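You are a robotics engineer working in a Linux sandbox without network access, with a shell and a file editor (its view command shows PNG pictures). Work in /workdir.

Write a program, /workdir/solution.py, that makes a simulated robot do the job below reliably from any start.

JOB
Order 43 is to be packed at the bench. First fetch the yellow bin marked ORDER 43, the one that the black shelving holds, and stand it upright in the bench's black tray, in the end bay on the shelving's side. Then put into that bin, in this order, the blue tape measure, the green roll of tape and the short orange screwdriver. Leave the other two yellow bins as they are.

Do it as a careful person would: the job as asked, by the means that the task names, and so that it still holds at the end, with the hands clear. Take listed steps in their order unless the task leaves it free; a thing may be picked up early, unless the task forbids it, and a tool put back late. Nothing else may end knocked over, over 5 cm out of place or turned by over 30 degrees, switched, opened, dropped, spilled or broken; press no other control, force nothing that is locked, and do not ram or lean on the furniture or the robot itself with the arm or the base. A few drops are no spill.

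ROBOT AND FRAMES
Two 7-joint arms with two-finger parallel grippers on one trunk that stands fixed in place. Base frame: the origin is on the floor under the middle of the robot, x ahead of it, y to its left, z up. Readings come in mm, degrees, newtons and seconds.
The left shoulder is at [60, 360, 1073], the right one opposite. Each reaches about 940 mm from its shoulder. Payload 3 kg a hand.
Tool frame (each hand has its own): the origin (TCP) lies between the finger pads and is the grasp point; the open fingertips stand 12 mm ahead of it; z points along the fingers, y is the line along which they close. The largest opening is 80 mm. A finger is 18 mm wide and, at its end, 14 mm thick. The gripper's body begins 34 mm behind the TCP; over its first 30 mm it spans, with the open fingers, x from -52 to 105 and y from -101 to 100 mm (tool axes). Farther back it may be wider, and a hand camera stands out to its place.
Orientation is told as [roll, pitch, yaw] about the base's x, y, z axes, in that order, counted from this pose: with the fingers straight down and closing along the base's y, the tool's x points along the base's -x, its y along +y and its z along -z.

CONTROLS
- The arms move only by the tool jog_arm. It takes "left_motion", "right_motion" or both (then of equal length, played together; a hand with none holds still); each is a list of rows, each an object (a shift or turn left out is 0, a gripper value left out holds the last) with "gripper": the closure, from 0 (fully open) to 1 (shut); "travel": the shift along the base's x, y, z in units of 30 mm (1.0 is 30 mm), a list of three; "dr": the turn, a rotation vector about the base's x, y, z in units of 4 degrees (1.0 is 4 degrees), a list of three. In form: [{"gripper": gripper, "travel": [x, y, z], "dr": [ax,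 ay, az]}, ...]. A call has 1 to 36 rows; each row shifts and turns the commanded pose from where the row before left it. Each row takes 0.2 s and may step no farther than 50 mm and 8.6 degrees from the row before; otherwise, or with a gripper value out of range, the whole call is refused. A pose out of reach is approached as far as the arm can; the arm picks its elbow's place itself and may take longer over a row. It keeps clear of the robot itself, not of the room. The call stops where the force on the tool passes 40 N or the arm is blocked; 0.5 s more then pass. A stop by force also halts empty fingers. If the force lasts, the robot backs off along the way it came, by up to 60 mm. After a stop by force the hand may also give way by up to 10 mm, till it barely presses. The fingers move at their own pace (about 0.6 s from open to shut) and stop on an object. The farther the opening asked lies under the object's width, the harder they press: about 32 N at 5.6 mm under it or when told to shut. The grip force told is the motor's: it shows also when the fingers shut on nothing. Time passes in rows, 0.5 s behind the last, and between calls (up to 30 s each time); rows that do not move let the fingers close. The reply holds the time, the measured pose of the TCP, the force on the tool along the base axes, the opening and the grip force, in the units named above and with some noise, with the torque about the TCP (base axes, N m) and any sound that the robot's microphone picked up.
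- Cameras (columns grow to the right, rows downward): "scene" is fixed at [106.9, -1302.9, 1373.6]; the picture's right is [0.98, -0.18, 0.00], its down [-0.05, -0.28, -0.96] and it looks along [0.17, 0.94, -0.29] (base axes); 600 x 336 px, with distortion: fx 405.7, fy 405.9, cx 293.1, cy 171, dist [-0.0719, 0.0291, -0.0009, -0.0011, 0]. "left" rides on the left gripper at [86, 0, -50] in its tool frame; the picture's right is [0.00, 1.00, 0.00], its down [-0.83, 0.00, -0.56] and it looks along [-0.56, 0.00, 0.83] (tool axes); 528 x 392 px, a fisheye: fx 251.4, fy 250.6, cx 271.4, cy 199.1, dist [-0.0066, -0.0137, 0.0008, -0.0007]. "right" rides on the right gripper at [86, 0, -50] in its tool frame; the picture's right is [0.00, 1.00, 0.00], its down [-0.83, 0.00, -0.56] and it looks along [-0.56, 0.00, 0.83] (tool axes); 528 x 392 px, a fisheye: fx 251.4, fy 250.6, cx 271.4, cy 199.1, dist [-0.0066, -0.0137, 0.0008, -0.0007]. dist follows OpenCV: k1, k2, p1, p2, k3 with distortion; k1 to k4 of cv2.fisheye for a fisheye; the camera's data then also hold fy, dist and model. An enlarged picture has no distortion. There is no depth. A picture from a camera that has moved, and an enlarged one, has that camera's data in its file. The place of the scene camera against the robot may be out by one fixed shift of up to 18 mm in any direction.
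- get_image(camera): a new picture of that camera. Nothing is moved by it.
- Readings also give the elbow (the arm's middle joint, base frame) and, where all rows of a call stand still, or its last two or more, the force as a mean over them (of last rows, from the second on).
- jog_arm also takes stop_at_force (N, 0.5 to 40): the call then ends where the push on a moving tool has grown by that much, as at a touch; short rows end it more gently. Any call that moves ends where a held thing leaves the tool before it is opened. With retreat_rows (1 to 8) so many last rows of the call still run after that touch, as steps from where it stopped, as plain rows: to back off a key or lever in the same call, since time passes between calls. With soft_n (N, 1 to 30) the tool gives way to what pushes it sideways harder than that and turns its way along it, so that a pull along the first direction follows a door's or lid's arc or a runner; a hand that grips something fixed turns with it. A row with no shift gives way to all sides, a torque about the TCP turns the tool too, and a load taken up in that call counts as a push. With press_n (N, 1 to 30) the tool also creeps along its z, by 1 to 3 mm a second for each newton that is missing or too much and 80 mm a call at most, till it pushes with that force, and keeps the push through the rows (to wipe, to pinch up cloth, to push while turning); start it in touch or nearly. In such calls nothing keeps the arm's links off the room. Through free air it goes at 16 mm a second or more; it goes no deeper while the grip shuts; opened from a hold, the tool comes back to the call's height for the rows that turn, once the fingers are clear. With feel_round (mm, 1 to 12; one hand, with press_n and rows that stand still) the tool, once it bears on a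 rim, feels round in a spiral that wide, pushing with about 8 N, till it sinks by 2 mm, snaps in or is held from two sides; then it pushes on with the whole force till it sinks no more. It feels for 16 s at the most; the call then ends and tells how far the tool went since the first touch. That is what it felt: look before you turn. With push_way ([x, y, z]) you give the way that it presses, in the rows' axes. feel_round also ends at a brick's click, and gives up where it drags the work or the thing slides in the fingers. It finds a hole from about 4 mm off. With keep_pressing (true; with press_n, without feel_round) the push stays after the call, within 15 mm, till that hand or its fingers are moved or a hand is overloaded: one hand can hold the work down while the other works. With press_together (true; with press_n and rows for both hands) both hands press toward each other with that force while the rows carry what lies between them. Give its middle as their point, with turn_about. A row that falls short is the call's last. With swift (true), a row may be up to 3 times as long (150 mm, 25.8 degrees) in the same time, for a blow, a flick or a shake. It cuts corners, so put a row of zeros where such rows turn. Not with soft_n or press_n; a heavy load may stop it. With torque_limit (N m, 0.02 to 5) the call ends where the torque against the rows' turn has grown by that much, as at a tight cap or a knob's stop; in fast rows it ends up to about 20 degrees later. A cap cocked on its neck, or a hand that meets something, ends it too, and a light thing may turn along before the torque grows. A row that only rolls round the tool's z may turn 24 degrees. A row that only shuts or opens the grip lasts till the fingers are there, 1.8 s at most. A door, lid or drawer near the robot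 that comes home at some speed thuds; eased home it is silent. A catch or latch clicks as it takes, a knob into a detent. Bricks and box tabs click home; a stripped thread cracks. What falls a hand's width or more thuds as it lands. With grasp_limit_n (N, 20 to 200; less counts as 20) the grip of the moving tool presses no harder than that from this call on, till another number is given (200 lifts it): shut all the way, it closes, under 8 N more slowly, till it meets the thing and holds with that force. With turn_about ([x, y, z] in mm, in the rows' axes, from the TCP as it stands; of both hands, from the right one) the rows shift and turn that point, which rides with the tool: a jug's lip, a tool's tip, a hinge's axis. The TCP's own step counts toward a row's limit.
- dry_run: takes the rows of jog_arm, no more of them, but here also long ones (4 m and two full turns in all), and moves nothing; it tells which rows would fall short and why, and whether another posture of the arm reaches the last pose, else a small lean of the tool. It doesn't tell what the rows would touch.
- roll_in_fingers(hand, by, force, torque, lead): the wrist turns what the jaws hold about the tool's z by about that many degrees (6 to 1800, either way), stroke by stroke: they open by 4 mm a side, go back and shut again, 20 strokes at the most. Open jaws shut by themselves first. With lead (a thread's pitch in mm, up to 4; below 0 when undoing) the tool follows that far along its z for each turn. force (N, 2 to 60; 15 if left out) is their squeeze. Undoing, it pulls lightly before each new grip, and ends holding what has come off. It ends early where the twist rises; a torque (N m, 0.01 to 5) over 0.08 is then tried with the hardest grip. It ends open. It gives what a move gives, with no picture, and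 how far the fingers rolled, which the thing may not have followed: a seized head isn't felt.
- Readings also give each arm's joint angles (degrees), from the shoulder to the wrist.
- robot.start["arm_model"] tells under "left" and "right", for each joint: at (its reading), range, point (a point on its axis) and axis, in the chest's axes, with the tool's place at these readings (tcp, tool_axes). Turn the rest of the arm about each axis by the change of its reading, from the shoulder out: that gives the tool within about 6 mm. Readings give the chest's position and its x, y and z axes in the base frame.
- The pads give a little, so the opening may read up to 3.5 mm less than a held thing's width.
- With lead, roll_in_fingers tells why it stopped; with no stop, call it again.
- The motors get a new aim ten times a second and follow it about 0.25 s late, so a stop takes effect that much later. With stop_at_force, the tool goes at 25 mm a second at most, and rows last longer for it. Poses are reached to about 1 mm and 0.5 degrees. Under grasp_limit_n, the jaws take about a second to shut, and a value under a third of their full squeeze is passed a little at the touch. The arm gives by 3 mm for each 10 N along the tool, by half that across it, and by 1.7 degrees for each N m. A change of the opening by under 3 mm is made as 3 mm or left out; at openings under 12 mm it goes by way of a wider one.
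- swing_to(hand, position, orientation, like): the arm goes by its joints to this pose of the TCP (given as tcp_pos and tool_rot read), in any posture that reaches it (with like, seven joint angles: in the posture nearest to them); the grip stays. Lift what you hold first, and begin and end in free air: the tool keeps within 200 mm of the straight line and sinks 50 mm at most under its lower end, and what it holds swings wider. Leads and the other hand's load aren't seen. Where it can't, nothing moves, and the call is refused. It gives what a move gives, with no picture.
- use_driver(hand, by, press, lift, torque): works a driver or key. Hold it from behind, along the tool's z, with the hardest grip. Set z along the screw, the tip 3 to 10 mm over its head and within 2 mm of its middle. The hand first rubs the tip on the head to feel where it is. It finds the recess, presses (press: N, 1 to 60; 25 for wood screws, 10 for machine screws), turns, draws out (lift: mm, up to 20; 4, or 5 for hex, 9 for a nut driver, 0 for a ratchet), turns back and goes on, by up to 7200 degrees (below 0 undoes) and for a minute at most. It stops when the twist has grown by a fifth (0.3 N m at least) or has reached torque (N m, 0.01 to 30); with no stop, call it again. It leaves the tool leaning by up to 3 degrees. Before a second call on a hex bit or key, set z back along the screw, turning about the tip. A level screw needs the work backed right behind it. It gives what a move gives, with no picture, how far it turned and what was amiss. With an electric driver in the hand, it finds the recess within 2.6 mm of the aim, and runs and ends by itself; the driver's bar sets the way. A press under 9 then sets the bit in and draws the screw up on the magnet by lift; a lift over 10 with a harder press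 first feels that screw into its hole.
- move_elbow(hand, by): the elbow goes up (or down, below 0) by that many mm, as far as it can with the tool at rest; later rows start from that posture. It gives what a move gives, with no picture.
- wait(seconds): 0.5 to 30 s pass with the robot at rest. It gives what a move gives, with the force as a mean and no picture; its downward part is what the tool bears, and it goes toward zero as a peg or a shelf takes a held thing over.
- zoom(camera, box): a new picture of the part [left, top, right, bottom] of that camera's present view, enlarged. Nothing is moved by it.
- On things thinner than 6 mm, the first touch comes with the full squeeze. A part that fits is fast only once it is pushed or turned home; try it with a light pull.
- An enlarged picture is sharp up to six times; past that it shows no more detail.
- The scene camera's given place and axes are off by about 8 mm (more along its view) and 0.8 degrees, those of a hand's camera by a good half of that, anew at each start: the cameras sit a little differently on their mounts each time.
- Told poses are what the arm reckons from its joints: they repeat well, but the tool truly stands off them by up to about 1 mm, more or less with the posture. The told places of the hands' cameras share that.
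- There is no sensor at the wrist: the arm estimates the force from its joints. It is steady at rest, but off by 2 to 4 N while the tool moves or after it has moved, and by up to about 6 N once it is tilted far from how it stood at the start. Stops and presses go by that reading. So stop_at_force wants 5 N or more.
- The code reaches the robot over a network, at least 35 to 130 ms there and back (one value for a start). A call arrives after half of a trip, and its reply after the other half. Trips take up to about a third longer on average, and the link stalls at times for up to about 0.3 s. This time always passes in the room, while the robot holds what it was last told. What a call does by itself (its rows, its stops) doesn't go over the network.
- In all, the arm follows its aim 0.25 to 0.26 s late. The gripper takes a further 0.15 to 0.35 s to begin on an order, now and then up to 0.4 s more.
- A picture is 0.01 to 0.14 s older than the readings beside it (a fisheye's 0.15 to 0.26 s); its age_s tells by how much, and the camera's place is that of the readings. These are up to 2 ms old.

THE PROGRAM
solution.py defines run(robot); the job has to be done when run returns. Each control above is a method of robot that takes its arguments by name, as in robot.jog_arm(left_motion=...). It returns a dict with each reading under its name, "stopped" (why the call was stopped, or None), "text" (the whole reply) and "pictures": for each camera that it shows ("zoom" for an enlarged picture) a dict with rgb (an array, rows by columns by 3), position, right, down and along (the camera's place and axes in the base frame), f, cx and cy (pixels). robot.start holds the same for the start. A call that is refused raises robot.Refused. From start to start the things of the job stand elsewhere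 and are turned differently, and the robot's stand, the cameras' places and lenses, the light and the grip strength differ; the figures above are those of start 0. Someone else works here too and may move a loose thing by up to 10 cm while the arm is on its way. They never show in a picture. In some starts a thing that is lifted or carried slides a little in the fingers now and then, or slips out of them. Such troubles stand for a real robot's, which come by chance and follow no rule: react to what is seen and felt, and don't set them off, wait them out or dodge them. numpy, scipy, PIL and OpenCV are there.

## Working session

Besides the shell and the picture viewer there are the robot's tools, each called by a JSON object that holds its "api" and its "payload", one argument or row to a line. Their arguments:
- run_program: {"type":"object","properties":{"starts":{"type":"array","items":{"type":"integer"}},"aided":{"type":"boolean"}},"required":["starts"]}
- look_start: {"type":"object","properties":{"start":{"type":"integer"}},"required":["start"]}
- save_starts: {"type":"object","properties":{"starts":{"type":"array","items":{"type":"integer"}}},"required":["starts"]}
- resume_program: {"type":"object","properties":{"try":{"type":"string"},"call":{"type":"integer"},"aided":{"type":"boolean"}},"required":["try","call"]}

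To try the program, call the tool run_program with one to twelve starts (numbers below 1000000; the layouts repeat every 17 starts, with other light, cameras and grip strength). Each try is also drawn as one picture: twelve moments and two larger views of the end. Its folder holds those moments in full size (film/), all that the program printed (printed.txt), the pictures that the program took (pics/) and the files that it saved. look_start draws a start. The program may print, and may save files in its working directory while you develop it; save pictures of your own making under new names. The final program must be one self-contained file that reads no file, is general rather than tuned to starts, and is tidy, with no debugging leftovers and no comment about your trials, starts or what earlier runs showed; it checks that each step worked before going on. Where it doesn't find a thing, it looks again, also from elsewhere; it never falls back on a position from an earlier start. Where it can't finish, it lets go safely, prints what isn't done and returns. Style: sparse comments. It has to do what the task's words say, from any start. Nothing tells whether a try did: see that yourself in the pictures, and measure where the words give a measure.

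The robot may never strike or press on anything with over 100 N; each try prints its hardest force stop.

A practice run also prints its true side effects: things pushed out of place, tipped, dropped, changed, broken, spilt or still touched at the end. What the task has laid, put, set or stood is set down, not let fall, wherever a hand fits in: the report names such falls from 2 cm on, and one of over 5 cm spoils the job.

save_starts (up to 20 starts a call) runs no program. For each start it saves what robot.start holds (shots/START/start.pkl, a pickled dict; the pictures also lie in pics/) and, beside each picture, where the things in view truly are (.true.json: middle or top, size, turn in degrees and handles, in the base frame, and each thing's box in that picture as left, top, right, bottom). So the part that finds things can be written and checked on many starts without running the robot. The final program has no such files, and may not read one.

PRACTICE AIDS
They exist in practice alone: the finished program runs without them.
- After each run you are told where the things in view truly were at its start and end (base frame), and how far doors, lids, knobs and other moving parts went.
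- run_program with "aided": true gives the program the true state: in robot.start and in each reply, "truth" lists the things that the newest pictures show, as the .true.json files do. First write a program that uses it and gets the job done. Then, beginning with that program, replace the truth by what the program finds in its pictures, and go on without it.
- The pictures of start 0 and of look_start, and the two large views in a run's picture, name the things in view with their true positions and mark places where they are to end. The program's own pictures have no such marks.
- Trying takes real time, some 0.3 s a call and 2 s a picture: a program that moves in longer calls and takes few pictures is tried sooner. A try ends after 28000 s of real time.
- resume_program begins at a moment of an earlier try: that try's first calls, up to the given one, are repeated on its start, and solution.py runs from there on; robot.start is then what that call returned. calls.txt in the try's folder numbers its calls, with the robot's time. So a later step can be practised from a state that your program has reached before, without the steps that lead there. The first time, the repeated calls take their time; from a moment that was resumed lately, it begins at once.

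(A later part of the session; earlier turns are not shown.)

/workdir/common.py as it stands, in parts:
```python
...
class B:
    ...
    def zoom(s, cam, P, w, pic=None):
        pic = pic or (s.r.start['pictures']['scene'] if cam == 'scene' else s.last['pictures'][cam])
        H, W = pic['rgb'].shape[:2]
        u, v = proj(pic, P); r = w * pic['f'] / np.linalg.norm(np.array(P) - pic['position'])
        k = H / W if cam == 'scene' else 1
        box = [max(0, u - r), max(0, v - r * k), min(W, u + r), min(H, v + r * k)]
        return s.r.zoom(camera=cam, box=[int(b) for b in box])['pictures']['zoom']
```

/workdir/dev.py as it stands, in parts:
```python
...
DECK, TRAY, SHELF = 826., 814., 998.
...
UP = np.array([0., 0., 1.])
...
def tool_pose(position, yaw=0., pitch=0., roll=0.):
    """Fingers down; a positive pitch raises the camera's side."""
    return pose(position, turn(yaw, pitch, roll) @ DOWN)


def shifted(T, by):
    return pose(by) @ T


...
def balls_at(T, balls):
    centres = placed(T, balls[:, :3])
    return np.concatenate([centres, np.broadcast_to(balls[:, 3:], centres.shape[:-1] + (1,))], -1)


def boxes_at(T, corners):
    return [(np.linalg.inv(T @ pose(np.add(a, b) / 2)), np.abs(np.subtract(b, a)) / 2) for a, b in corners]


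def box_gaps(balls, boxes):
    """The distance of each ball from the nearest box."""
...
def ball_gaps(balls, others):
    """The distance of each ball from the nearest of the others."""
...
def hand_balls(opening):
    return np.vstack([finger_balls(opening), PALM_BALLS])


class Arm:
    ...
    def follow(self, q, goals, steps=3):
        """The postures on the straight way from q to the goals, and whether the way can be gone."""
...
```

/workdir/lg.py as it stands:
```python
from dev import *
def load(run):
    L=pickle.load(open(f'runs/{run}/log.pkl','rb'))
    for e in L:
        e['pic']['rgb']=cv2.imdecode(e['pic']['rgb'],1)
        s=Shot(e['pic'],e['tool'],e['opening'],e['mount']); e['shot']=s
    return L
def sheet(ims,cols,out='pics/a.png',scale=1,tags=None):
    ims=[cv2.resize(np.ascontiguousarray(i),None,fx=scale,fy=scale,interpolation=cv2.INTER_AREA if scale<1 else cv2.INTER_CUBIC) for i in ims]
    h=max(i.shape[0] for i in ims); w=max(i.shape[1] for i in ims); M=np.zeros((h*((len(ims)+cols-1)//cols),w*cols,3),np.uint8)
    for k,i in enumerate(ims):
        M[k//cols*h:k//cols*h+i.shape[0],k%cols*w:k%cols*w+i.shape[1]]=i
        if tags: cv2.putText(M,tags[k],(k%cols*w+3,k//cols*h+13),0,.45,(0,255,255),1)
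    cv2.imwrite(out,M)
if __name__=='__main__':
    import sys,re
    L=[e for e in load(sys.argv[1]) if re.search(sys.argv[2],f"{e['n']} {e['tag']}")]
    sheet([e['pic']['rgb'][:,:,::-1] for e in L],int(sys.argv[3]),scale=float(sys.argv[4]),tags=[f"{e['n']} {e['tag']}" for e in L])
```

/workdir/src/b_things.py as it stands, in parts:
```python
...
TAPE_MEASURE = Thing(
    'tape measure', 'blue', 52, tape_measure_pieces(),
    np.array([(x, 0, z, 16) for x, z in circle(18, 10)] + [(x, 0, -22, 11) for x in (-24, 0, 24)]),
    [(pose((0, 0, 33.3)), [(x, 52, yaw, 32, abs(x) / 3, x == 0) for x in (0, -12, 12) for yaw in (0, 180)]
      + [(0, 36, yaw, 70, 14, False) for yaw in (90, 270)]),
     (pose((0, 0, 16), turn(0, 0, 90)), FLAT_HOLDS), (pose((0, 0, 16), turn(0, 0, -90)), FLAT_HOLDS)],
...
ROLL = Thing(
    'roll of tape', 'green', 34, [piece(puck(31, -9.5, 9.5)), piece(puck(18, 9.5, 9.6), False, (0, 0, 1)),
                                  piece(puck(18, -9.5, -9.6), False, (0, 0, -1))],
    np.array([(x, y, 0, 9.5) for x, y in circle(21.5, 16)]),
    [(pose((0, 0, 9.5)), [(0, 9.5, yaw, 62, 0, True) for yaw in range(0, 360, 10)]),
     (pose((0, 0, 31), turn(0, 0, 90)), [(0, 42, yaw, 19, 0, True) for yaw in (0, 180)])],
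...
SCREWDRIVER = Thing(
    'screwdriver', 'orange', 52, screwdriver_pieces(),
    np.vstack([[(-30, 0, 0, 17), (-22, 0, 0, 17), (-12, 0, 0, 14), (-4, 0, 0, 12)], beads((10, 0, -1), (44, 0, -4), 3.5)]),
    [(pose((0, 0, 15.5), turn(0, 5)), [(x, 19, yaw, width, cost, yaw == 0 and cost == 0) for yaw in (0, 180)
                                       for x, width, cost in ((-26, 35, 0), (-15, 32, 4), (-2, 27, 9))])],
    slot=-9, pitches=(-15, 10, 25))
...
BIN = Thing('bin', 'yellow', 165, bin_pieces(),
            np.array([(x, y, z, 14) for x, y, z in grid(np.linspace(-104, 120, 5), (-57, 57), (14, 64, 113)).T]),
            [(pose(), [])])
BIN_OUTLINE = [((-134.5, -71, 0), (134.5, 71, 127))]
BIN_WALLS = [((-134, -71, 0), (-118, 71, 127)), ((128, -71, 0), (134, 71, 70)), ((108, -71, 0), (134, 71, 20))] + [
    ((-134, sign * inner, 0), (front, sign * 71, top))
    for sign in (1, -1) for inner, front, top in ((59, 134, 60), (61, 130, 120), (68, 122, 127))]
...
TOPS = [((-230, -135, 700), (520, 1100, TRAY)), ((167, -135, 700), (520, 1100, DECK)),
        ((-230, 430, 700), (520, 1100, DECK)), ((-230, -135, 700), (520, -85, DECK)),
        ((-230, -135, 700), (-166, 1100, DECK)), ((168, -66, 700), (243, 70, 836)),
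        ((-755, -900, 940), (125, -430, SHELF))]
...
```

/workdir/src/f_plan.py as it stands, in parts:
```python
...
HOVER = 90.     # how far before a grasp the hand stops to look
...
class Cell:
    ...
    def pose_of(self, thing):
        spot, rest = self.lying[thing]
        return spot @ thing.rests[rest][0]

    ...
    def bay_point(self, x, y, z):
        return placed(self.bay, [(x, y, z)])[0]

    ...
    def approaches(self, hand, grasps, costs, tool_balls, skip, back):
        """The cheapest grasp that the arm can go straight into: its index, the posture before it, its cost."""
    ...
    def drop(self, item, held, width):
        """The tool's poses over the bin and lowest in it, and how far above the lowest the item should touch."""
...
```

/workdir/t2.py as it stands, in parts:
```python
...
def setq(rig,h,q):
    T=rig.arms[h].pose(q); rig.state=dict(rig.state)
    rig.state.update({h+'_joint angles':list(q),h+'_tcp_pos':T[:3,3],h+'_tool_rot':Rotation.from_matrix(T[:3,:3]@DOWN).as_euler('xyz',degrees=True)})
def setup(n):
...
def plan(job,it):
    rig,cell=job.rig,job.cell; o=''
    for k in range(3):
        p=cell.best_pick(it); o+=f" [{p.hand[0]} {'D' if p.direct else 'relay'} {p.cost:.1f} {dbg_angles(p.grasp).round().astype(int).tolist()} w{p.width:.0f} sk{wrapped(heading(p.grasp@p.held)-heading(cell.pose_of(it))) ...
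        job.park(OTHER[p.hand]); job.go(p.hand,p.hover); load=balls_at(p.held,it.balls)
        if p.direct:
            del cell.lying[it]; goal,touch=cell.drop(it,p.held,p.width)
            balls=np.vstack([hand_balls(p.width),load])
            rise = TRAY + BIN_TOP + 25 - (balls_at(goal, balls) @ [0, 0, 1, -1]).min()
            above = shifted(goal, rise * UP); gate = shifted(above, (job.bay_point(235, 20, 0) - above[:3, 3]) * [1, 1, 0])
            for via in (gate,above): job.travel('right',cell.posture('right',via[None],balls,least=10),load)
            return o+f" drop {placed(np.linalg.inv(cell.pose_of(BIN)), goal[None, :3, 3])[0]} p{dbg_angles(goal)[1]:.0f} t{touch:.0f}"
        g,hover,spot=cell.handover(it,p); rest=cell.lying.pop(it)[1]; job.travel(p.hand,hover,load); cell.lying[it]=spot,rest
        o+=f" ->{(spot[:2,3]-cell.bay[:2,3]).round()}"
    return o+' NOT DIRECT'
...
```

```bash
cd /workdir; python3 - <<'E'
s=open('t2.py').read()
a=s.index("            del cell.lying[it]; goal,touch"); b=s.index("            for via in")
s=s[:a]+"""            del cell.lying[it]; above,goal,touch=cell.drop(it,p.held,p.width)
            balls=np.vstack([hand_balls(p.width),load]); gate = shifted(above, (cell.bay_point(235, 20, 0) - above[:3, 3]) * [1, 1, 0])
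            path=np.array([shifted(goal,45*UP)*(1-k)+above*k for k in np.linspace(0,1,20)]); o+=f" room {box_gaps(balls_at(path,balls),boxes_at(cell.pose_of(BIN),BIN_WALLS)).min():.0f} c{(goal@p.held)[2,3]-TRAY:.0f}"
"""+s[b:]
open('t2.py','w').write(s)
E
(python3 t2.py 0 1 2 3 4 5 6 7 > o1.txt 2>&1 & python3 t2.py 8 9 10 11 12 13 14 15 16 > o2.txt 2>&1; wait); cat o1.txt o2.txt | cut -c1-200
```

```text
0 tape  [r relay 21.2 [165, 30, 0] w70 sk-10] ->[310. 150.] [r D 2.6 [-155, 15, 0] w32 sk0] room 6 c31 drop [75. 18. 50.] p15 t6 2.6s
0 roll  [r D 4.1 [-158, 20, 0] w62 sk0] room 5 c26 drop [-9. 26. 36.] p20 t-13 0.5s
0 scre  [l relay 2.4 [53, 10, 0] w35 sk0] ->[270. 350.] [r D 6.2 [-97, 25, 0] w35 sk0] room 6 c31 drop [-9. 34. 34.] p25 t-11 1.7s
1 tape  [r relay 13.9 [157, 40, 0] w32 sk-20] ->[310. 310.] [r D 4.4 [-93, 25, 0] w32 sk0] room 6 c33 drop [75. 22. 52.] p20 t6 2.2s
1 roll  [r D 3.3 [-37, -5, 0] w62 sk0] room 7 c28 drop [-9. 26. 38.] p20 t-6 0.4s
1 scre  [r D 4.1 [-109, 25, 0] w35 sk0] room 6 c30 drop [-9. 34. 34.] p25 t-11 0.3s
2 tape  [r D 3.0 [42, 5, 0] w32 sk0] room 6 c31 drop [75. 18. 50.] p5 t6 0.3s
2 roll  [l relay 2.5 [-146, 10, 0] w62 sk0] ->[350. 390.] [r D 3.1 [-146, 20, 0] w62 sk0] room 5 c26 drop [-9. 26. 36.] p20 t-13 2.3s
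2 scre  [r relay 5.3 [173, -20, 0] w35 sk0] ->[270. 270.] [r D 2.9 [-7, 10, 0] w35 sk0] room 6 c24 drop [-9. 34. 34.] p25 t2 0.9s
3 tape  [r D 2.7 [-178, 20, 0] w32 sk0] room 4 c31 drop [75. 20. 50.] p20 t6 0.3s
3 roll  [r D 2.5 [175, 10, 0] w62 sk0] room 5 c26 drop [-9. 26. 36.] p20 t-9 0.8s
3 scre  [l relay 4.6 [-145, 30, 0] w35 sk-10] ->[310. 390.] [r D 3.5 [-135, 15, 0] w35 sk0] room 6 c26 drop [-9. 34. 34.] p25 t-3 1.9s
4 tape  [r D 2.7 [28, 20, 0] w32 sk0] room 4 c31 drop [75. 20. 50.] p20 t6 0.3s
4 roll  [r D 3.3 [-173, 25, 0] w62 sk0] room 5 c26 drop [-9. 26. 36.] p20 t-11 0.8s
4 scre  [l relay 2.7 [-139, 10, 0] w35 sk0] ->[350. 390.] [r D 3.7 [41, -10, 0] w35 sk0] room 7 c28 drop [-9. 26. 42.] p15 t5 0.8s
5 tape  [r D 3.4 [-168, 20, 0] w32 sk0] room 4 c31 drop [75. 20. 50.] p20 t6 0.8s
5 roll  [l relay 4.0 [-176, 30, 0] w62 sk0] ->[310. 390.] [r D 2.5 [164, 10, 0] w62 sk0] room 5 c26 drop [-9. 26. 36.] p20 t-9 2.6s
5 scre  [r D 3.2 [81, -5, 0] w35 sk0] room 7 c27 drop [-9. 30. 40.] p18 t5 0.3s
6 tape  [r D 2.7 [20, 25, 0] w32 sk0] room 6 c33 drop [75. 22. 52.] p20 t6 0.3s
6 roll  [r D 2.7 [-164, 15, 0] w62 sk0] room 5 c26 drop [-9. 26. 36.] p20 t-11 0.6s
6 scre  [r D 4.6 [-127, -5, 0] w35 sk0] room 7 c27 drop [-9. 30. 40.] p18 t5 0.3s
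7 tape  [r D 5.5 [40, 25, 0] w32 sk0] room 6 c33 drop [75. 22. 52.] p20 t6 0.2s
7 roll  [r D 2.4 [157, 10, 0] w62 sk0] room 5 c26 drop [-9. 26. 36.] p20 t-9 1.0s
7 scre  [r relay 7.2 [-176, 30, 0] w35 sk20] ->[350. 230.] [r D 4.8 [74, -15, 0] w35 sk0] room 7 c29 drop [-9. 24. 44.] p12 t6 2.9s
8 tape  [r D 2.6 [-85, 15, 0] w32 sk0] room 6 c31 drop [75. 18. 50.] p15 t6 0.4s
8 roll  [r D 2.4 [162, 10, 0] w62 sk0] room 5 c26 drop [-9. 26. 36.] p20 t-9 0.8s
8 scre  [l relay 19.3 [-156, 50, 0] w35 sk-40] ->[350. 310.] [r D 2.9 [-146, 15, 0] w35 sk-0] room 6 c26 drop [-9. 34. 34.] p25 t-3 2.5s
9 tape  [r relay 5.1 [114, 30, 0] w32 sk10] ->[350. 150.] [r D 0.7 [104, 25, 0] w32 sk0] room 6 c33 drop [75. 22. 52.] p20 t6 2.1s
9 roll  [r D 2.4 [121, 10, 0] w62 sk0] room 5 c26 drop [-9. 26. 36.] p20 t-9 1.0s
9 scre  [l relay 22.6 [-150, 40, 8] w35 sk-40] ->[310. 350.] [r D 6.2 [-110, 25, 0] w35 sk0] room 6 c31 drop [-9. 34. 34.] p25 t-11 2.9s
10 tape  [r D 3.3 [-84, 20, 0] w32 sk0] room 4 c31 drop [75. 20. 50.] p20 t6 0.2s
10 roll  [r D 2.4 [149, 10, 0] w62 sk0] room 5 c26 drop [-9. 26. 36.] p20 t-9 0.9s
10 scre  [r relay 8.6 [-122, 50, 0] w35 sk0] ->[350. 270.] [r D 2.6 [58, 5, 0] w35 sk0] room 6 c24 drop [-9. 34. 36.] p25 t6 2.1s
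11 tape  [r D 2.5 [3, 10, 0] w32 sk0] room 8 c31 drop [75. 16. 50.] p10 t6 0.3s
11 roll  [r D 2.4 [155, 10, 0] w62 sk0] room 5 c26 drop [-9. 26. 36.] p20 t-9 0.9s
11 scre  [l relay 5.7 [151, 30, 0] w35 sk10] ->[350. 310.] [r D 2.9 [141, 20, 0] w35 sk0] room 6 c28 drop [-9. 34. 34.] p25 t-9 2.1s
12 tape  [r relay 13.6 [112, 50, 0] w32 sk20] ->[350. 150.] [r D 2.7 [-178, 10, 0] w32 sk0] room 8 c31 drop [75. 16. 50.] p10 t6 1.3s
12 roll  [r D 4.5 [-158, 35, 0] w62 sk0] room 5 c26 drop [-9. 26. 36.] p20 t-7 0.6s
12 scre  [r D 2.4 [60, 10, 0] w35 sk0] room 6 c24 drop [-9. 34. 34.] p25 t2 0.3s
13 tape  [r D 2.5 [28, 10, 0] w32 sk0] room 8 c31 drop [75. 16. 50.] p10 t6 0.3s
13 roll  [l relay 2.5 [-133, 10, 0] w62 sk0] ->[350. 390.] [r D 5.4 [-143, 25, 0] w62 sk0] room 5 c26 drop [-9. 26. 36.] p20 t-11 2.3s
13 scre  [l relay 17.6 [156, 40, 0] w27 sk0] ->[350. 270.] [r D 2.9 [156, 20, 0] w35 sk0] room 6 c28 drop [-9. 34. 34.] p25 t-9 2.6s
14 tape  [r D 2.8 [-152, 15, 0] w32 sk0] room 6 c31 drop [75. 18. 50.] p15 t6 0.2s
14 roll  [r D 2.9 [-168, 20, 0] w62 sk0] room 5 c26 drop [-9. 26. 36.] p20 t-13 0.8s
14 scre  [r D 2.5 [-6, 10, 0] w35 sk0] room 6 c24 drop [-9. 34. 34.] p25 t2 0.3s
15 tape  [r D 4.3 [32, 25, 0] w32 sk0] room 6 c33 drop [75. 22. 52.] p20 t6 0.2s
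15 roll  [r D 2.4 [127, 10, 0] w62 sk0] room 5 c26 drop [-9. 26. 36.] p20 t-9 1.1s
15 scre  [r relay 10.1 [150, 30, 0] w35 sk30] ->[350. 230.] [r D 1.0 [120, 20, 0] w35 sk0] room 6 c28 drop [-9. 34. 34.] p25 t-9 2.4s
16 tape  [r relay 19.7 [-167, 0, 0] w70 sk0] ->[310. 150.] [r D 2.5 [103, 15, 0] w32 sk0] room 6 c31 drop [75. 18. 50.] p15 t6 0.9s
16 roll  [l relay 2.9 [-157, 20, 0] w62 sk0] ->[310. 350.] [r D 4.8 [-137, 20, 0] w62 sk0] room 5 c26 drop [-9. 26. 36.] p20 t-13 4.1s
16 scre  [r relay 16.0 [-42, 30, 0] w35 sk40] ->[270. 270.] [r D 2.8 [98, 5, 0] w35 sk0] room 6 c24 drop [-9. 34. 36.] p25 t6 0.7s
```

{"api": "run_program", "payload": {
  "starts": [0,1,2,8],
  "aided": true
}}

```text
start 0: the program ran to its end; ended at 387 s after 262 calls; force stops 0; side effects: none; picture: runs/013_start0/film.png
truly, at the start (base frame, mm): parts bin middle [170.0, -783.0, 1061.0], turned -179.0 degrees; right tray bay top [483.0, -256.0, 814.0], turned -90.0 degrees; tape measure middle [889.0, -117.0, 859.0], turned 85.0 degrees; yellow bin top [170.0, -769.0, 1002.0], turned -179.0 degrees; insulating tape middle [837.0, 17.0, 835.0], turned -8.0 degrees; stubby screwdriver middle [721.0, 172.0, 842.0], turned -127.0 degrees
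truly, at the end (base frame, mm): parts bin middle [491.0, -257.0, 877.0], turned 90.0 degrees; right tray bay top [483.0, -256.0, 814.0], turned -90.0 degrees; tape measure middle [414.0, -275.0, 851.0], turned -90.0 degrees; yellow bin top [505.0, -257.0, 818.0], turned 90.0 degrees; insulating tape middle [499.0, -284.0, 827.0], turned -110.0 degrees; stubby screwdriver middle [502.0, -271.0, 846.0], turned 82.0 degrees
truly, parts that move: clamp lever turns from 0 (shut) to 75 (open) degrees: 0 at the start, 0 to 0 on the way, 0 at the end; tablet holder slides from 0 (shut) to 60 (open) mm: -0 at the start, -0 to -0 on the way, -0 at the end
Order 43 is packed.

start 1: the program ran to its end; ended at 150 s after 87 calls; force stops 0; side effects: tape measure was let fall 4 cm into its place; picture: runs/013_start1/film.png
truly, at the start (base frame, mm): parts bin middle [170.0, -783.0, 1061.0], turned -179.0 degrees; right tray bay top [483.0, -256.0, 814.0], turned -90.0 degrees; tape measure middle [906.0, -148.0, 859.0], turned 177.0 degrees; yellow bin top [170.0, -769.0, 1002.0], turned -179.0 degrees; insulating tape middle [816.0, -205.0, 835.0], turned 103.0 degrees; stubby screwdriver middle [730.0, -87.0, 842.0], turned -109.0 degrees
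truly, at the end (base frame, mm): parts bin middle [492.0, -257.0, 877.0], turned 90.0 degrees; right tray bay top [483.0, -256.0, 814.0], turned -90.0 degrees; tape measure middle [860.0, -111.0, 842.0], turned 105.0 degrees; yellow bin top [506.0, -257.0, 818.0], turned 90.0 degrees; insulating tape middle [816.0, -210.0, 835.0], turned 105.0 degrees; stubby screwdriver middle [730.0, -87.0, 842.0], turned -109.0 degrees
truly, parts that move: clamp lever turns from 0 (shut) to 75 (open) degrees: 0 at the start, 0 to 0 on the way, 0 at the end; tablet holder slides from 0 (shut) to 60 (open) mm: -0 at the start, -0 to -0 on the way, -0 at the end
Stopped: the arm was stopped with the tape measure.
Not in place: tape measure, roll of tape, screwdriver.

start 2: the program ran to its end; ended at 356 s after 239 calls; force stops 0; side effects: none; picture: runs/013_start2/film.png
truly, at the start (base frame, mm): parts bin middle [120.0, -833.0, 1061.0], turned -179.0 degrees; right tray bay top [433.0, -306.0, 814.0], turned -90.0 degrees; tape measure middle [771.0, -76.0, 859.0], turned -138.0 degrees; yellow bin top [120.0, -819.0, 1002.0], turned -179.0 degrees; insulating tape middle [832.0, 111.0, 835.0], turned -86.0 degrees; stubby screwdriver middle [637.0, 53.0, 842.0], turned -7.0 degrees
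truly, at the end (base frame, mm): parts bin middle [443.0, -304.0, 877.0], turned 90.0 degrees; right tray bay top [433.0, -306.0, 814.0], turned -90.0 degrees; tape measure middle [370.0, -323.0, 851.0], turned -90.0 degrees; yellow bin top [456.0, -304.0, 818.0], turned 90.0 degrees; insulating tape middle [454.0, -329.0, 827.0], turned 163.0 degrees; stubby screwdriver middle [453.0, -316.0, 849.0], turned 91.0 degrees
truly, parts that move: clamp lever turns from 0 (shut) to 75 (open) degrees: 0 at the start, 0 to 0 on the way, 0 at the end; tablet holder slides from 0 (shut) to 60 (open) mm: -0 at the start, -0 to -0 on the way, -0 at the end; tare key slides from 0 (shut) to 2 (open) mm: -0 at the start, -0 to -0 on the way, -0 at the end
Order 43 is packed.

start 8: the program ran to its end; ended at 420 s after 274 calls; force stops 0; side effects: none; picture: runs/013_start8/film.png
truly, at the start (base frame, mm): parts bin middle [120.0, -833.0, 1061.0], turned -179.0 degrees; right tray bay top [433.0, -306.0, 814.0], turned -90.0 degrees; tape measure middle [801.0, -51.0, 859.0], turned -85.0 degrees; insulating tape middle [667.0, 98.0, 835.0], turned 62.0 degrees; stubby screwdriver middle [870.0, 24.0, 842.0], turned -116.0 degrees
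truly, at the end (base frame, mm): parts bin middle [443.0, -305.0, 877.0], turned 90.0 degrees; right tray bay top [433.0, -306.0, 814.0], turned -90.0 degrees; tape measure middle [368.0, -323.0, 851.0], turned 90.0 degrees; yellow bin top [457.0, -305.0, 818.0], turned 90.0 degrees; insulating tape middle [451.0, -330.0, 827.0], turned -11.0 degrees; stubby screwdriver middle [451.0, -313.0, 853.0], turned 91.0 degrees
truly, parts that move: clamp lever turns from 0 (shut) to 75 (open) degrees: 0 at the start, 0 to 0 on the way, 0 at the end; tablet holder slides from 0 (shut) to 60 (open) mm: -0 at the start, -0 to -0 on the way, -0 at the end; tare key slides from 0 (shut) to 2 (open) mm: -0 at the start, -0 to -0 on the way, -0 at the end; remote power key slides from 0 (shut) to 2 (open) mm: -0 at the start, -0 to -0 on the way, -0 at the end; down key slides from 0 (shut) to 2 (open) mm: -0 at the start, -0 to -0 on the way, -0 at the end; lift key slides from 0 (shut) to 2 (open) mm: -0 at the start, -0 to -0 on the way, -0 at the end
Order 43 is packed.
```

```bash
cd /workdir; cut -c1-190 runs/013_start1/dbg.txt | tail -22; echo; grep -hE 'LOST|failed|>>|mount|err \[ *-?[0-9]{2}' runs/013_start{0,2,8}/dbg.txt | grep -v TOUCH | cut -c1-160; python3 lg.py 013_start1 'tape measure' 3 0.8
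```

```text
[51s c36]   bin_lifted true (172.00 -789.00 1119.00) -179.00 tilt 10 foot 1033.00 in tool [  -0.4 -118.9   41.8] w 2.90
[59s c41]   bin_above true (491.00 -258.00 1068.00) 90.00 tilt 1 foot 1003.00 in tool [  -1.2 -119.7   41.3] w 2.90
[66s c44] >> jog_arm stopped in row 11 (right hand): TOUCH; 
[69s c44] lowered right above goal [0.5 0.6 8.6] expected 10
[81s c52] seen bin [ 491.3 -255.9  814. ] -179.8 rest 0 fit 0.98 err [-0.7  1.1] 0.2 tilt 0
[91s c57] seen tape measure [ 904.5 -148.2  826. ] 172.6 rest 0 fit 0.65 err [-1.5 -0.2] -4.4 tilt 1
[91s c57] seen roll of tape [ 817.  -204.8  826. ] 4.2 rest 0 fit 0.80 err [1.  0.2] -0.0 tilt 0
[91s c57] seen screwdriver [729.2 -86.4 826. ] -109.9 rest 0 fit 0.81 err [-0.8  0.6] -0.9 tilt 0
[91s c57] pick tape measure right False cost 12.58 [ 904.5 -148.2  878. ] [152.6  40.    0. ] [  22.9   48.8   -4.3   72.1  -43.3   38.9 -102.1]
[99s c61] seen tape measure [ 904.8 -146.9  826. ] 178.5 rest 0 fit 0.78 err [-1.2  1.1] 1.5 tilt 1
[99s c61] pick tape measure right False cost 11.66 [ 904.8 -146.9  878. ] [148.5  40.    0. ] [  25.1   50.9   -6.2   68.1  -40.8   43.1 -100.2]
[102s c64] seen tape measure [ 905.  -147.3  826. ] 177.5 rest 0 fit 0.80 err [-1.   0.7] 0.5 tilt 1
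[102s c64] pick tape measure right False cost 11.87 [ 905.  -147.3  878. ] [147.5  40.   -0. ] [ 25.4  51.4  -6.5  67.2 -40.3  44.  -99.8]
[104s c65] handover [791.8  53.9 878. ] [-92.5  40.    0. ]
[110s c68]   at tape measure true (906.00 -148.00 859.00) 177.00 tilt 1 foot 826.00 in tool [-11.1   0.9  14.8] w 79.90
[112s c69] grip 32.40 21.80
[115s c72]   lifted tape measure true (897.00 -144.00 894.00) 149.00 tilt 0 foot 860.00 in tool [-11.6   0.6  15.6] w 32.20
[117s c74] REFUSED swing_to it found no way there; nothing moved
[117s c75] >> jog_arm right hand out of reach, approached as far as the arm can: row 9 (row 9: the arm is stretched; short by 3.0 mm and 4.0 degrees)
[121s c77] REFUSED swing_to it found no way there; nothing moved
[121s c78] >> jog_arm right hand out of reach, approached as far as the arm can: row 4 (row 4: the arm is stretched; short by 5.0 mm and 4.0 degrees)
[150s c87] cpu 9.62

[23s c18] mount right [ 2.  -0.6  7.3 -0.   0.8 -0.1] 0.97
[114s c73] >> swing_to stopped (right hand): the held thing left the tool; the commanded pose is now the measured one
[116s c73] LOST tape measure [774.4 -65.8 938. ]
[250s c167] mount left [ 1.9  2.7 -0.7  0.5  0.7  0.4] 0.95
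[314s c212] >> jog_arm stopped in row 7 (right hand): the held thing left the tool; the commanded pose is now the measured one
[317s c214] grasp failed 0.00
[27s c18] mount right [ 0.3 -1.4 -2.1 -0.7  0.1 -0.1] 0.98
[166s c109] mount left [  1.8  -0.4 -13.8   0.9   0.6  -0.3] 0.96
[25s c18] mount right [  0.9   1.7 -11.6   0.1   0.3  -0.1] 0.97
[218s c146] mount left [ 1.2 -1.5  3.7 -0.1 -0.4  0.3] 0.96
[241s c159] grasp failed 42.00
[288s c187] grasp failed 42.00
[347s c224] >> jog_arm the left forearm leant on something, up to 37 N
[349s c225] >> jog_arm the left forearm leant on something, up to 37 N
[351s c226] >> jog_arm the left forearm leant on something, up to 33 N
```

View /workdir/pics/a.png

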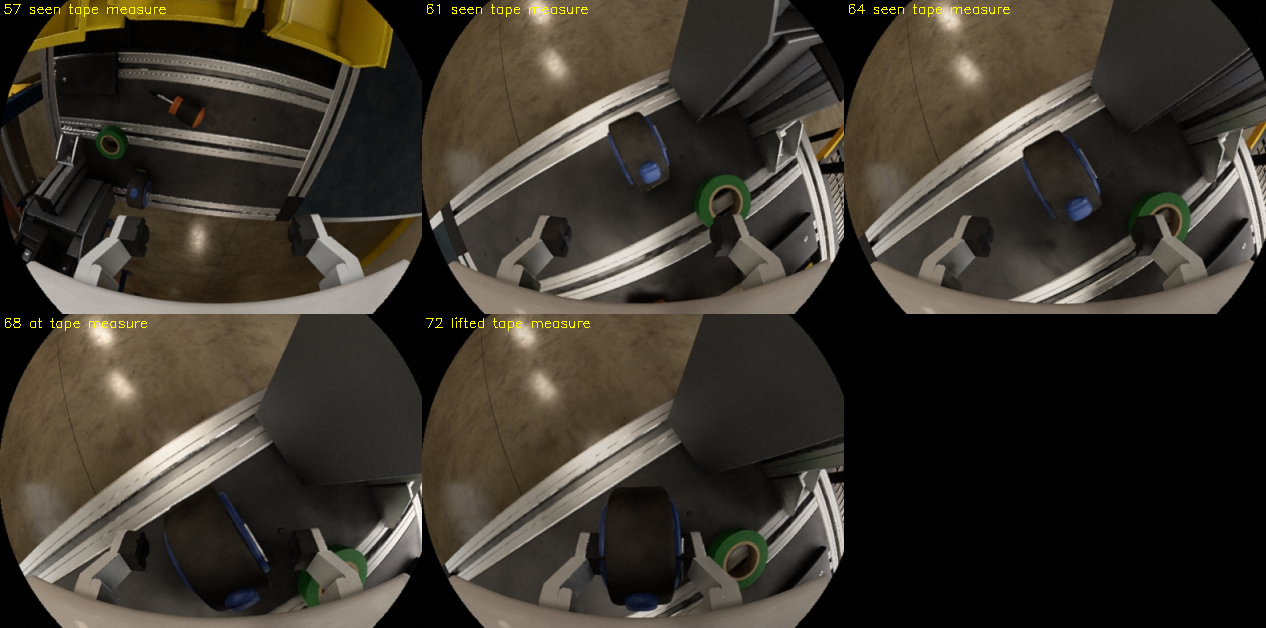

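```bash
cd /workdir; sed -n 73,80p runs/013_start1/calls.txt | cut -c1-330; echo; sed -n '/c146/,/c235/p' runs/013_start8/dbg.txt | cut -c1-175 | grep -v 'seen roll\|seen tape'
```

```text
73 117.4 s swing_to
74 119.9 s jog_arm
75 121.0 s swing_to
76 122.7 s jog_arm
77 130.5 s jog_arm
78 138.3 s jog_arm
79 139.4 s jog_arm
80 141.2 s jog_arm

[218s c146] mount left [ 1.2 -1.5  3.7 -0.1 -0.4  0.3] 0.96
[227s c151] seen screwdriver [870.3  26.1 826. ] -116.4 rest 0 fit 0.85 err [0.3 2.1] -0.4 tilt 0
[227s c151] pick screwdriver left False cost 16.55 [881.8  49.4 849. ] [-146.4   40.     8. ] [ 32.6  54.8  -8.3  66.1 -40.3  40.5 -87.2]
[231s c154] seen screwdriver [870.7  26.2 826. ] -116.1 rest 0 fit 0.88 err [0.7 2.2] -0.1 tilt 0
[231s c154] pick screwdriver left False cost 17.69 [882.1  49.6 849. ] [-146.1   40.     8. ] [ 32.7  55.   -8.3  65.7 -40.2  40.9 -87.1]
[234s c155] handover [754.   28.5 849. ] [-116.1   40.     8. ]
[239s c158]   at screwdriver true (870.00 24.00 842.00) -116.00 tilt 0 foot 826.00 in tool [-24.9  14.   -8. ] w 80.10
[241s c159] grip 42.00 24.00
[241s c159] grasp failed 42.00
[257s c170] seen screwdriver [867.1  24.4 826. ] -116.9 rest 0 fit 0.74 err [-2.9  0.4] -0.9 tilt 0
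[257s c170] pick screwdriver left False cost 17.03 [878.8  47.6 849. ] [-146.9   40.     8. ] [  52.9   61.3  -39.9   69.5   -1.4   33.9 -105. ]
[273s c179] seen screwdriver [870.2  26.  826. ] -116.6 rest 0 fit 0.84 err [0.2 2. ] -0.6 tilt 0
[273s c179] pick screwdriver left False cost 15.98 [881.9  49.3 849. ] [-146.6   40.     8. ] [  52.4   61.8  -39.8   68.4   -1.2   34.4 -105. ]
[278s c182] seen screwdriver [870.7  26.2 826. ] -116.0 rest 0 fit 0.87 err [0.7 2.2] 0.0 tilt 0
[278s c182] pick screwdriver left False cost 17.11 [882.1  49.5 849. ] [-146.   40.    8.] [  52.3   62.2  -40.    67.7   -1.1   35.2 -104.5]
[280s c183] handover [754.   28.5 849. ] [-116.   40.    8.]
[286s c186]   at screwdriver true (870.00 24.00 842.00) -116.00 tilt 0 foot 826.00 in tool [-23.4  13.1  -8.9] w 79.80
[288s c187] grip 42.00 23.00
[288s c187] grasp failed 42.00
[307s c198] seen screwdriver [867.3  24.7 826. ] -120.1 rest 0 fit 0.73 err [-2.7  0.7] -4.1 tilt 0
[307s c198] pick screwdriver left False cost 16.24 [880.4  47.2 849. ] [-150.1   40.     8. ] [ 31.5  53.   -7.3  69.6 -42.2  36.8 -88.8]
[322s c207] seen screwdriver [870.1  25.9 826. ] -117.0 rest 0 fit 0.85 err [0.1 1.9] -1.0 tilt 0
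[322s c207] pick screwdriver left False cost 16.07 [881.9  49.1 849. ] [-147.   40.    8.] [ 32.4  54.5  -8.2  66.6 -40.6  39.9 -87.5]
[327s c210] seen screwdriver [870.6  26.2 826. ] -116.2 rest 0 fit 0.87 err [0.6 2.2] -0.2 tilt 0
[327s c210] pick screwdriver left False cost 17.35 [882.   49.5 849. ] [-146.2   40.     8. ] [ 32.6  54.9  -8.3  65.9 -40.2  40.8 -87.2]
[330s c211] handover [754.   28.4 849. ] [-116.2   40.     8. ]
[335s c214]   at screwdriver true (870.00 24.00 842.00) -116.00 tilt 0 foot 826.00 in tool [-24.1  12.5  -7.9] w 80.10
[337s c215] grip 41.60 22.80
[340s c218]   lifted screwdriver true (862.00 20.00 878.00) -117.00 tilt 0 foot 861.00 in tool [-24.4  13.8  -8.6] w 41.60
[345s c222]   over screwdriver true (757.00 0.00 877.00) -87.00 tilt 0 foot 860.00 in tool [-24.3  14.   -8.4] w 41.60
[347s c224] >> jog_arm the left forearm leant on something, up to 37 N
[349s c224] lowered left above goal [ 2.9 -3.1 12.6] expected 4
[349s c225] >> jog_arm the left forearm leant on something, up to 37 N
[351s c226] >> jog_arm the left forearm leant on something, up to 33 N
[353s c226] pick screwdriver right True cost 6.36 [754.   28.4 845. ] [-116.2   25.     0. ] [ 61.6  51.5 -49.   85.4  69.2  52.8 104.8]
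[366s c234] seen screwdriver [758.8  -2.3 826. ] -87.8 rest 0 fit 0.88 err [-1.2  0.7] -0.8 tilt 0
[366s c234] pick screwdriver right True cost 2.63 [757.8  23.7 845. ] [-87.8  20.    0. ] [ 22.5  48.4   1.2  68.9  21.2  57.2 100.3]
[371s c238] seen screwdriver [759.5  -2.7 826. ] -87.4 rest 0 fit 0.87 err [-0.5  0.3] -0.4 tilt 0
[371s c238] pick screwdriver right True cost 0.42 [758.3  23.3 845. ] [-87.4  20.    0. ] [22.3 48.6  1.3 68.5 21.1 57.5 99.9]
[374s c241] seen screwdriver [758.9  -1.8 826. ] -87.5 rest 0 fit 0.88 err [-1.1  1.2] -0.5 tilt 0
[374s c241] pick screwdriver right True cost 0.68 [757.8  24.1 845. ] [-87.5  20.    0. ] [ 22.4  48.5   1.3  68.6  21.2  57.4 100.1]
[380s c245]   at screwdriver true (760.00 -3.00 842.00) -87.00 tilt 0 foot 826.00 in tool [-26.6   0.4  -6.3] w 80.10
[382s c246] grip 35.30 23.90
[385s c249]   lifted screwdriver true (759.00 -8.00 881.00) -86.00 tilt 0 foot 864.00 in tool [-26.2  -0.1  -6.6] w 35.30
[395s c255] seen bin [ 442.6 -304.5  814. ] 179.9 rest 0 fit 0.88 err [-0.4  0.5] -0.1 tilt 0
[396s c257]   above screwdriver true (450.00 -294.00 986.00) 91.00 tilt 5 foot 965.00 in tool [-27.7   1.5  -7.7] w 35.30
[396s c257] drop [[-9. 34. 34.]] [89.9 25.   0. ] -9.17
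[404s c261] >> jog_arm stopped in row 3 (right hand): TOUCH; 
[405s c261] lowered right above goal [ 0.1  0.1 10.5] expected -9.17
[406s c263]   down screwdriver true (451.00 -311.00 853.00) 91.00 tilt 5 foot 833.00 in tool [-27.1   0.7  -6.6] w 35.30
[408s c266]   let screwdriver true (451.00 -313.00 853.00) 91.00 tilt 2 foot 835.00 in tool [-25.3   0.7  -5.8] w 47.20
[416s c272] seen bin [ 442.1 -303.5  814. ] -179.9 rest 0 fit 0.90 err [-0.9  1.5] 0.1 tilt 0
[416s c272] missing ()
[420s c274] cpu 32.15
```

```bash
cd /workdir; ls runs/013_start8/film; python3 - <<'E'
import cv2,glob,numpy as np
fs=sorted(glob.glob('runs/013_start8/film/*.png'))
ims=[cv2.imread(f) for f in fs[7:11]]
print([i.shape for i in ims],fs[7:11])
cv2.imwrite('pics/a.png',np.vstack([np.hstack(ims[:2]),np.hstack(ims[2:])]))
E
```

```text
00_0s.png
01_24s.png
02_47s.png
03_72s.png
04_95s.png
05_121s.png
06_143s.png
07_185s.png
08_230s.png
09_285s.png
10_353s.png
11_420s.png
[(400, 640, 3), (400, 640, 3), (400, 640, 3), (400, 640, 3)] ['runs/013_start8/film/07_185s.png', 'runs/013_start8/film/08_230s.png', 'runs/013_start8/film/09_285s.png', 'runs/013_start8/film/10_353s.png']
```

View /workdir/pics/a.png

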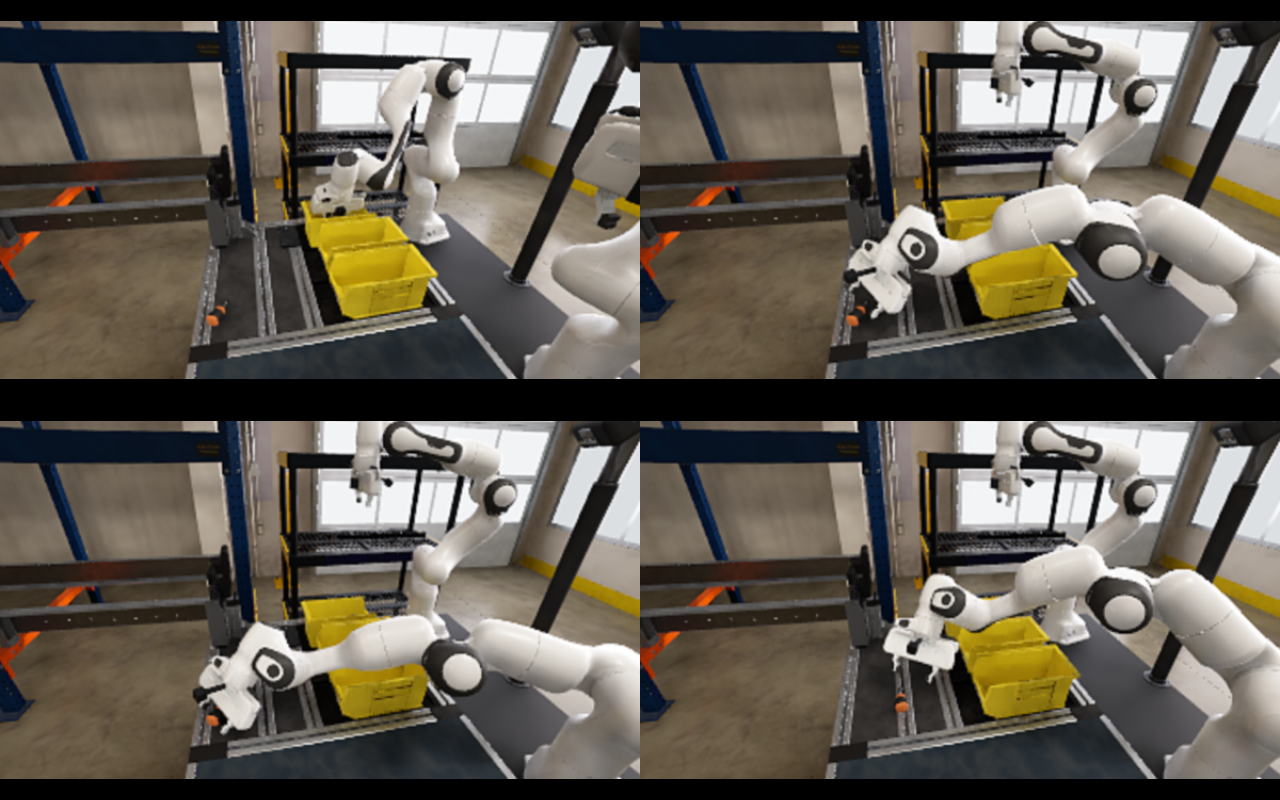

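```bash
cd /workdir; cat > t5.py <<'E'
from t2 import *
job=setup(8); rig,cell=job.rig,job.cell; arm=rig.arms['left']
del cell.lying[TAPE_MEASURE],cell.lying[ROLL]
setq(rig,'left',np.array([32.6,54.9,-8.3,65.9,-40.2,40.8,-87.2]))
g=tool_pose((754,28.4,849),-116.2,40,8)
i,hover,c=cell.approaches('left',g[None],np.zeros(1),hand_balls(80),SCREWDRIVER,HOVER); print(hover,c)
way,ok=arm.follow(hover[None],g[None]); q=way[0,-1]; print(q)
B=arm.balls(q)
ob=[b for T in cell.other_bins for b in boxes_at(T,BIN_OUTLINE)]
for l,b,x,y,z in zip(arm.links,B,box_gaps(B,ob),box_gaps(B,boxes_at(cell.bay,TOPS)),ball_gaps(B,balls_at(g,hand_balls(42)))): 
    if l>=3: print(l,b,f'bins {x:.0f} tops {y:.0f} hand {z:.0f}')
print(cell.other_bins[1][:3,3], arm.low, arm.high)
E
python3 t5.py; grep -n 'forearm' runs/013_start8/*.txt | head -3; python3 lg.py 013_start8 'over|222|218' 2 1
```

```text
[ 43.8  51.9  -8.5  67.1 -36.9  68.4 -58.7] 2.3281756104232874
[ 39.5  58.   -9.7  66.7 -37.9  60.8 -58.4]
3 [ 297.5  156.3 1169.2   54. ] bins 180 tops 289 hand 387
3 [ 275.2  123.6 1163.4   54. ] bins 170 tops 283 hand 391
3 [ 351.1  111.  1183.6   55. ] bins 188 tops 303 hand 332
3 [ 410.5  100.6 1186.1   57. ] bins 188 tops 304 hand 282
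4 [ 446.1   81.  1158.7   56. ] bins 162 tops 280 hand 234
4 [ 478.4   70.9 1145.4   48. ] bins 156 tops 276 hand 207
4 [ 532.7   73.3 1151.7   40. ] bins 171 tops 290 hand 185
4 [ 581.    68.2 1146.6   32. ] bins 175 tops 289 hand 162
4 [ 615.6   55.3 1129.2   32. ] bins 166 tops 271 hand 128
4 [ 647.4   40.9 1109.4   34. ] bins 158 tops 249 hand 93
4 [ 676.9   17.  1075.3   48. ] bins 134 tops 201 hand 33
4 [ 644.7   -1.3 1046.4   50. ] bins 89 tops 170 hand 7
5 [ 614.5  -18.5 1019.4   50. ] bins 49 tops 143 hand 1
5 [ 644.9  -54.2 1022.8   48. ] bins 75 tops 149 hand -29
5 [ 661.  -101.4 1034.8   46. ] bins 97 tops 163 hand -16
5 [ 677.3  -78.6 1002.2   46. ] bins 92 tops 130 hand -59
5 [690.6 -60.1 975.6  46. ] bins 95 tops 104 hand -88
[420.  33. 814.] [-156.  -91. -156.   35. -156.  -25. -203.] [156.  91. 156. 166. 156. 173. 113.]
runs/013_start8/dbg.txt:81:[347s c224] >> jog_arm the left forearm leant on something, up to 37 N
runs/013_start8/dbg.txt:83:[349s c225] >> jog_arm the left forearm leant on something, up to 37 N
runs/013_start8/dbg.txt:84:[351s c226] >> jog_arm the left forearm leant on something, up to 33 N
```

```bash
cd /workdir; sed -n 219,226p runs/013_start8/calls.txt; cat > ex.py <<'E'

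def run(robot):
    s = robot.start
    print({k: v for k, v in s.items() if k.startswith(('left_', 'right_'))})
    print(s['text'][:600])
    r = robot.wait(seconds=1); print(r['text'])
    robot.get_image(camera='scene'); robot.get_image(camera='right'); robot.get_image(camera='left')
    robot.zoom(camera='scene', box=[250, 60, 520, 260])
E
cp ex.py solution.py
```

```text
219 342.2 s swing_to
220 343.9 s jog_arm
221 345.0 s wait
222 345.1 s get_image
223 346.8 s jog_arm
224 349.4 s jog_arm
225 351.0 s jog_arm
226 353.1 s jog_arm
```

{"api": "resume_program", "payload": {
  "try": "013_start8",
  "call": 223
}}

```text
start 8: the program ran to its end; ended at 349 s after 5 calls; force stops 0; side effects: stubby screwdriver is still touched; yellow bin is still touched; picture: runs/014_start8/film.png
truly, at the start (base frame, mm): parts bin middle [120.0, -833.0, 1061.0], turned -179.0 degrees; right tray bay top [433.0, -306.0, 814.0], turned -90.0 degrees; tape measure middle [801.0, -51.0, 859.0], turned -85.0 degrees; insulating tape middle [667.0, 98.0, 835.0], turned 62.0 degrees; stubby screwdriver middle [870.0, 24.0, 842.0], turned -116.0 degrees
truly, at the end (base frame, mm): parts bin middle [443.0, -305.0, 877.0], turned 90.0 degrees; right tray bay top [433.0, -306.0, 814.0], turned -90.0 degrees; tape measure middle [368.0, -323.0, 851.0], turned 90.0 degrees; yellow bin top [457.0, -305.0, 818.0], turned 90.0 degrees; insulating tape middle [451.0, -330.0, 827.0], turned -10.0 degrees; stubby screwdriver middle [757.0, -1.0, 852.0], turned -87.0 degrees; parts bin middle [420.0, 33.0, 877.0], turned -90.0 degrees; parts bin middle [419.0, -134.0, 877.0], turned -89.0 degrees; tablet holder middle [874.0, -348.0, 912.0], slid to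 -0.0 (shut 0.0, open 60.0); rugged tablet middle [864.0, -348.0, 1021.0], turned -90.0 degrees; clamp lever middle [830.0, -408.0, 930.0], turned to 0.0 degrees (shut 0.0, open 75.0)
truly, parts that move: clamp lever turns from 0 (shut) to 75 (open) degrees: 0 at the start, 0 to 0 on the way, 0 at the end; tablet holder slides from 0 (shut) to 60 (open) mm: -0 at the start, -0 to -0 on the way, -0 at the end; tare key slides from 0 (shut) to 2 (open) mm: -0 at the start, -0 to -0 on the way, -0 at the end
{'left_tcp_pos': [754.2, 28.6, 859.1], 'left_tool_rot': [10.5, 39.3, -109.6], 'left_wrist_force': [1.1, 3.6, -1.1], 'left_moment': [-0.22, 0.13, -0.17], 'left_grip_width': 41.6, 'left_grasp_force': 23.1, 'left_joint angles': [39.6, 56.7, -9.8, 67.5, -37.6, 60.9, -58.9], 'left_elbow': [306.8, 174.1, 1179.0], 'right_tcp_pos': [330.4, -449.3, 1300.4], 'right_tool_rot': [0.0, 0.0, 0.0], 'right_wrist_force': [-0.6, 0.9, 0.2], 'right_moment': [-0.16, 0.23, -0.08], 'right_grip_width': 80.1, 'right_grasp_force': 0.0, 'right_joint angles': [-18.6, -45.0, 0.2, 124.3, 0.1, 100.8, -18.5], 'right_elbow': [-95.9, -306.9, 1355.0]}
time: 346.8
left_tcp_pos: [754.2, 28.6, 859.1]
left_tool_rot: [10.5, 39.3, -109.6]
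left_wrist_force: [1.1, 3.6, -1.1]
left_moment: [-0.22, 0.13, -0.17]
left_grip_width: 41.6
left_grasp_force: 23.1
left_joint angles: [39.6, 56.7, -9.8, 67.5, -37.6, 60.9, -58.9]
left_elbow: [306.8, 174.1, 1179.0]
right_tcp_pos: [330.4, -449.3, 1300.4]
right_tool_rot: [0.0, 0.0, 0.0]
right_wrist_force: [-0.6, 0.9, 0.2]
right_moment: [-0.16, 0.23, -0.08]
right_grip_width: 80.1
right_grasp_force: 0.0
right_joint angles: [-18.6, -45.0, 0.2, 124.3, 0.1, 100.8, -18.5]
right_elbow: [-95.9, -306.9, 1355.0]
left joints a
time: 348.4
left_tcp_pos: [754.2, 27.5, 859.9]
left_tool_rot: [10.5, 39.8, -109.7]
left_wrist_force: [0.5, 4.4, -2.0]
left_mean force: [0.65, 4.26, -1.73]
left_moment: [-0.33, 0.07, -0.24]
left_grip_width: 41.6
left_grasp_force: 23.1
left_joint angles: [39.9, 57.0, -10.0, 67.0, -37.8, 61.4, -58.9]
left_elbow: [305.9, 173.0, 1177.1]
right_tcp_pos: [330.4, -449.3, 1300.4]
right_tool_rot: [0.0, 0.0, 0.0]
right_wrist_force: [-0.6, 1.0, 0.1]
right_mean force: [-0.58, 1.0, 0.06]
right_moment: [-0.15, 0.21, -0.07]
right_grip_width: 80.1
right_grasp_force: 0.1
right_joint angles: [-18.6, -45.0, 0.2, 124.3, 0.1, 100.8, -18.5]
right_elbow: [-95.9, -306.9, 1355.0]
the left forearm leant on something, up to 5 N
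chest position: [-0.2, 0.1, 1072.9]
chest axes: [[1.0, 0.0, 0.0], [0.0, 1.0, 0.0], [0.0, 0.0, 1.0]]
```

```bash
cd /workdir; ls runs/014_start8/pics | tail -8; python3 - <<'E'
import cv2,numpy as np
im=cv2.imread('runs/014_start8/film.png'); cv2.imwrite('pics/a.png',im[600:])
E
```

```text
264_scene.json
264_scene.png
265_right.json
265_right.png
266_left.json
266_left.png
267_zoom.json
267_zoom.png
```

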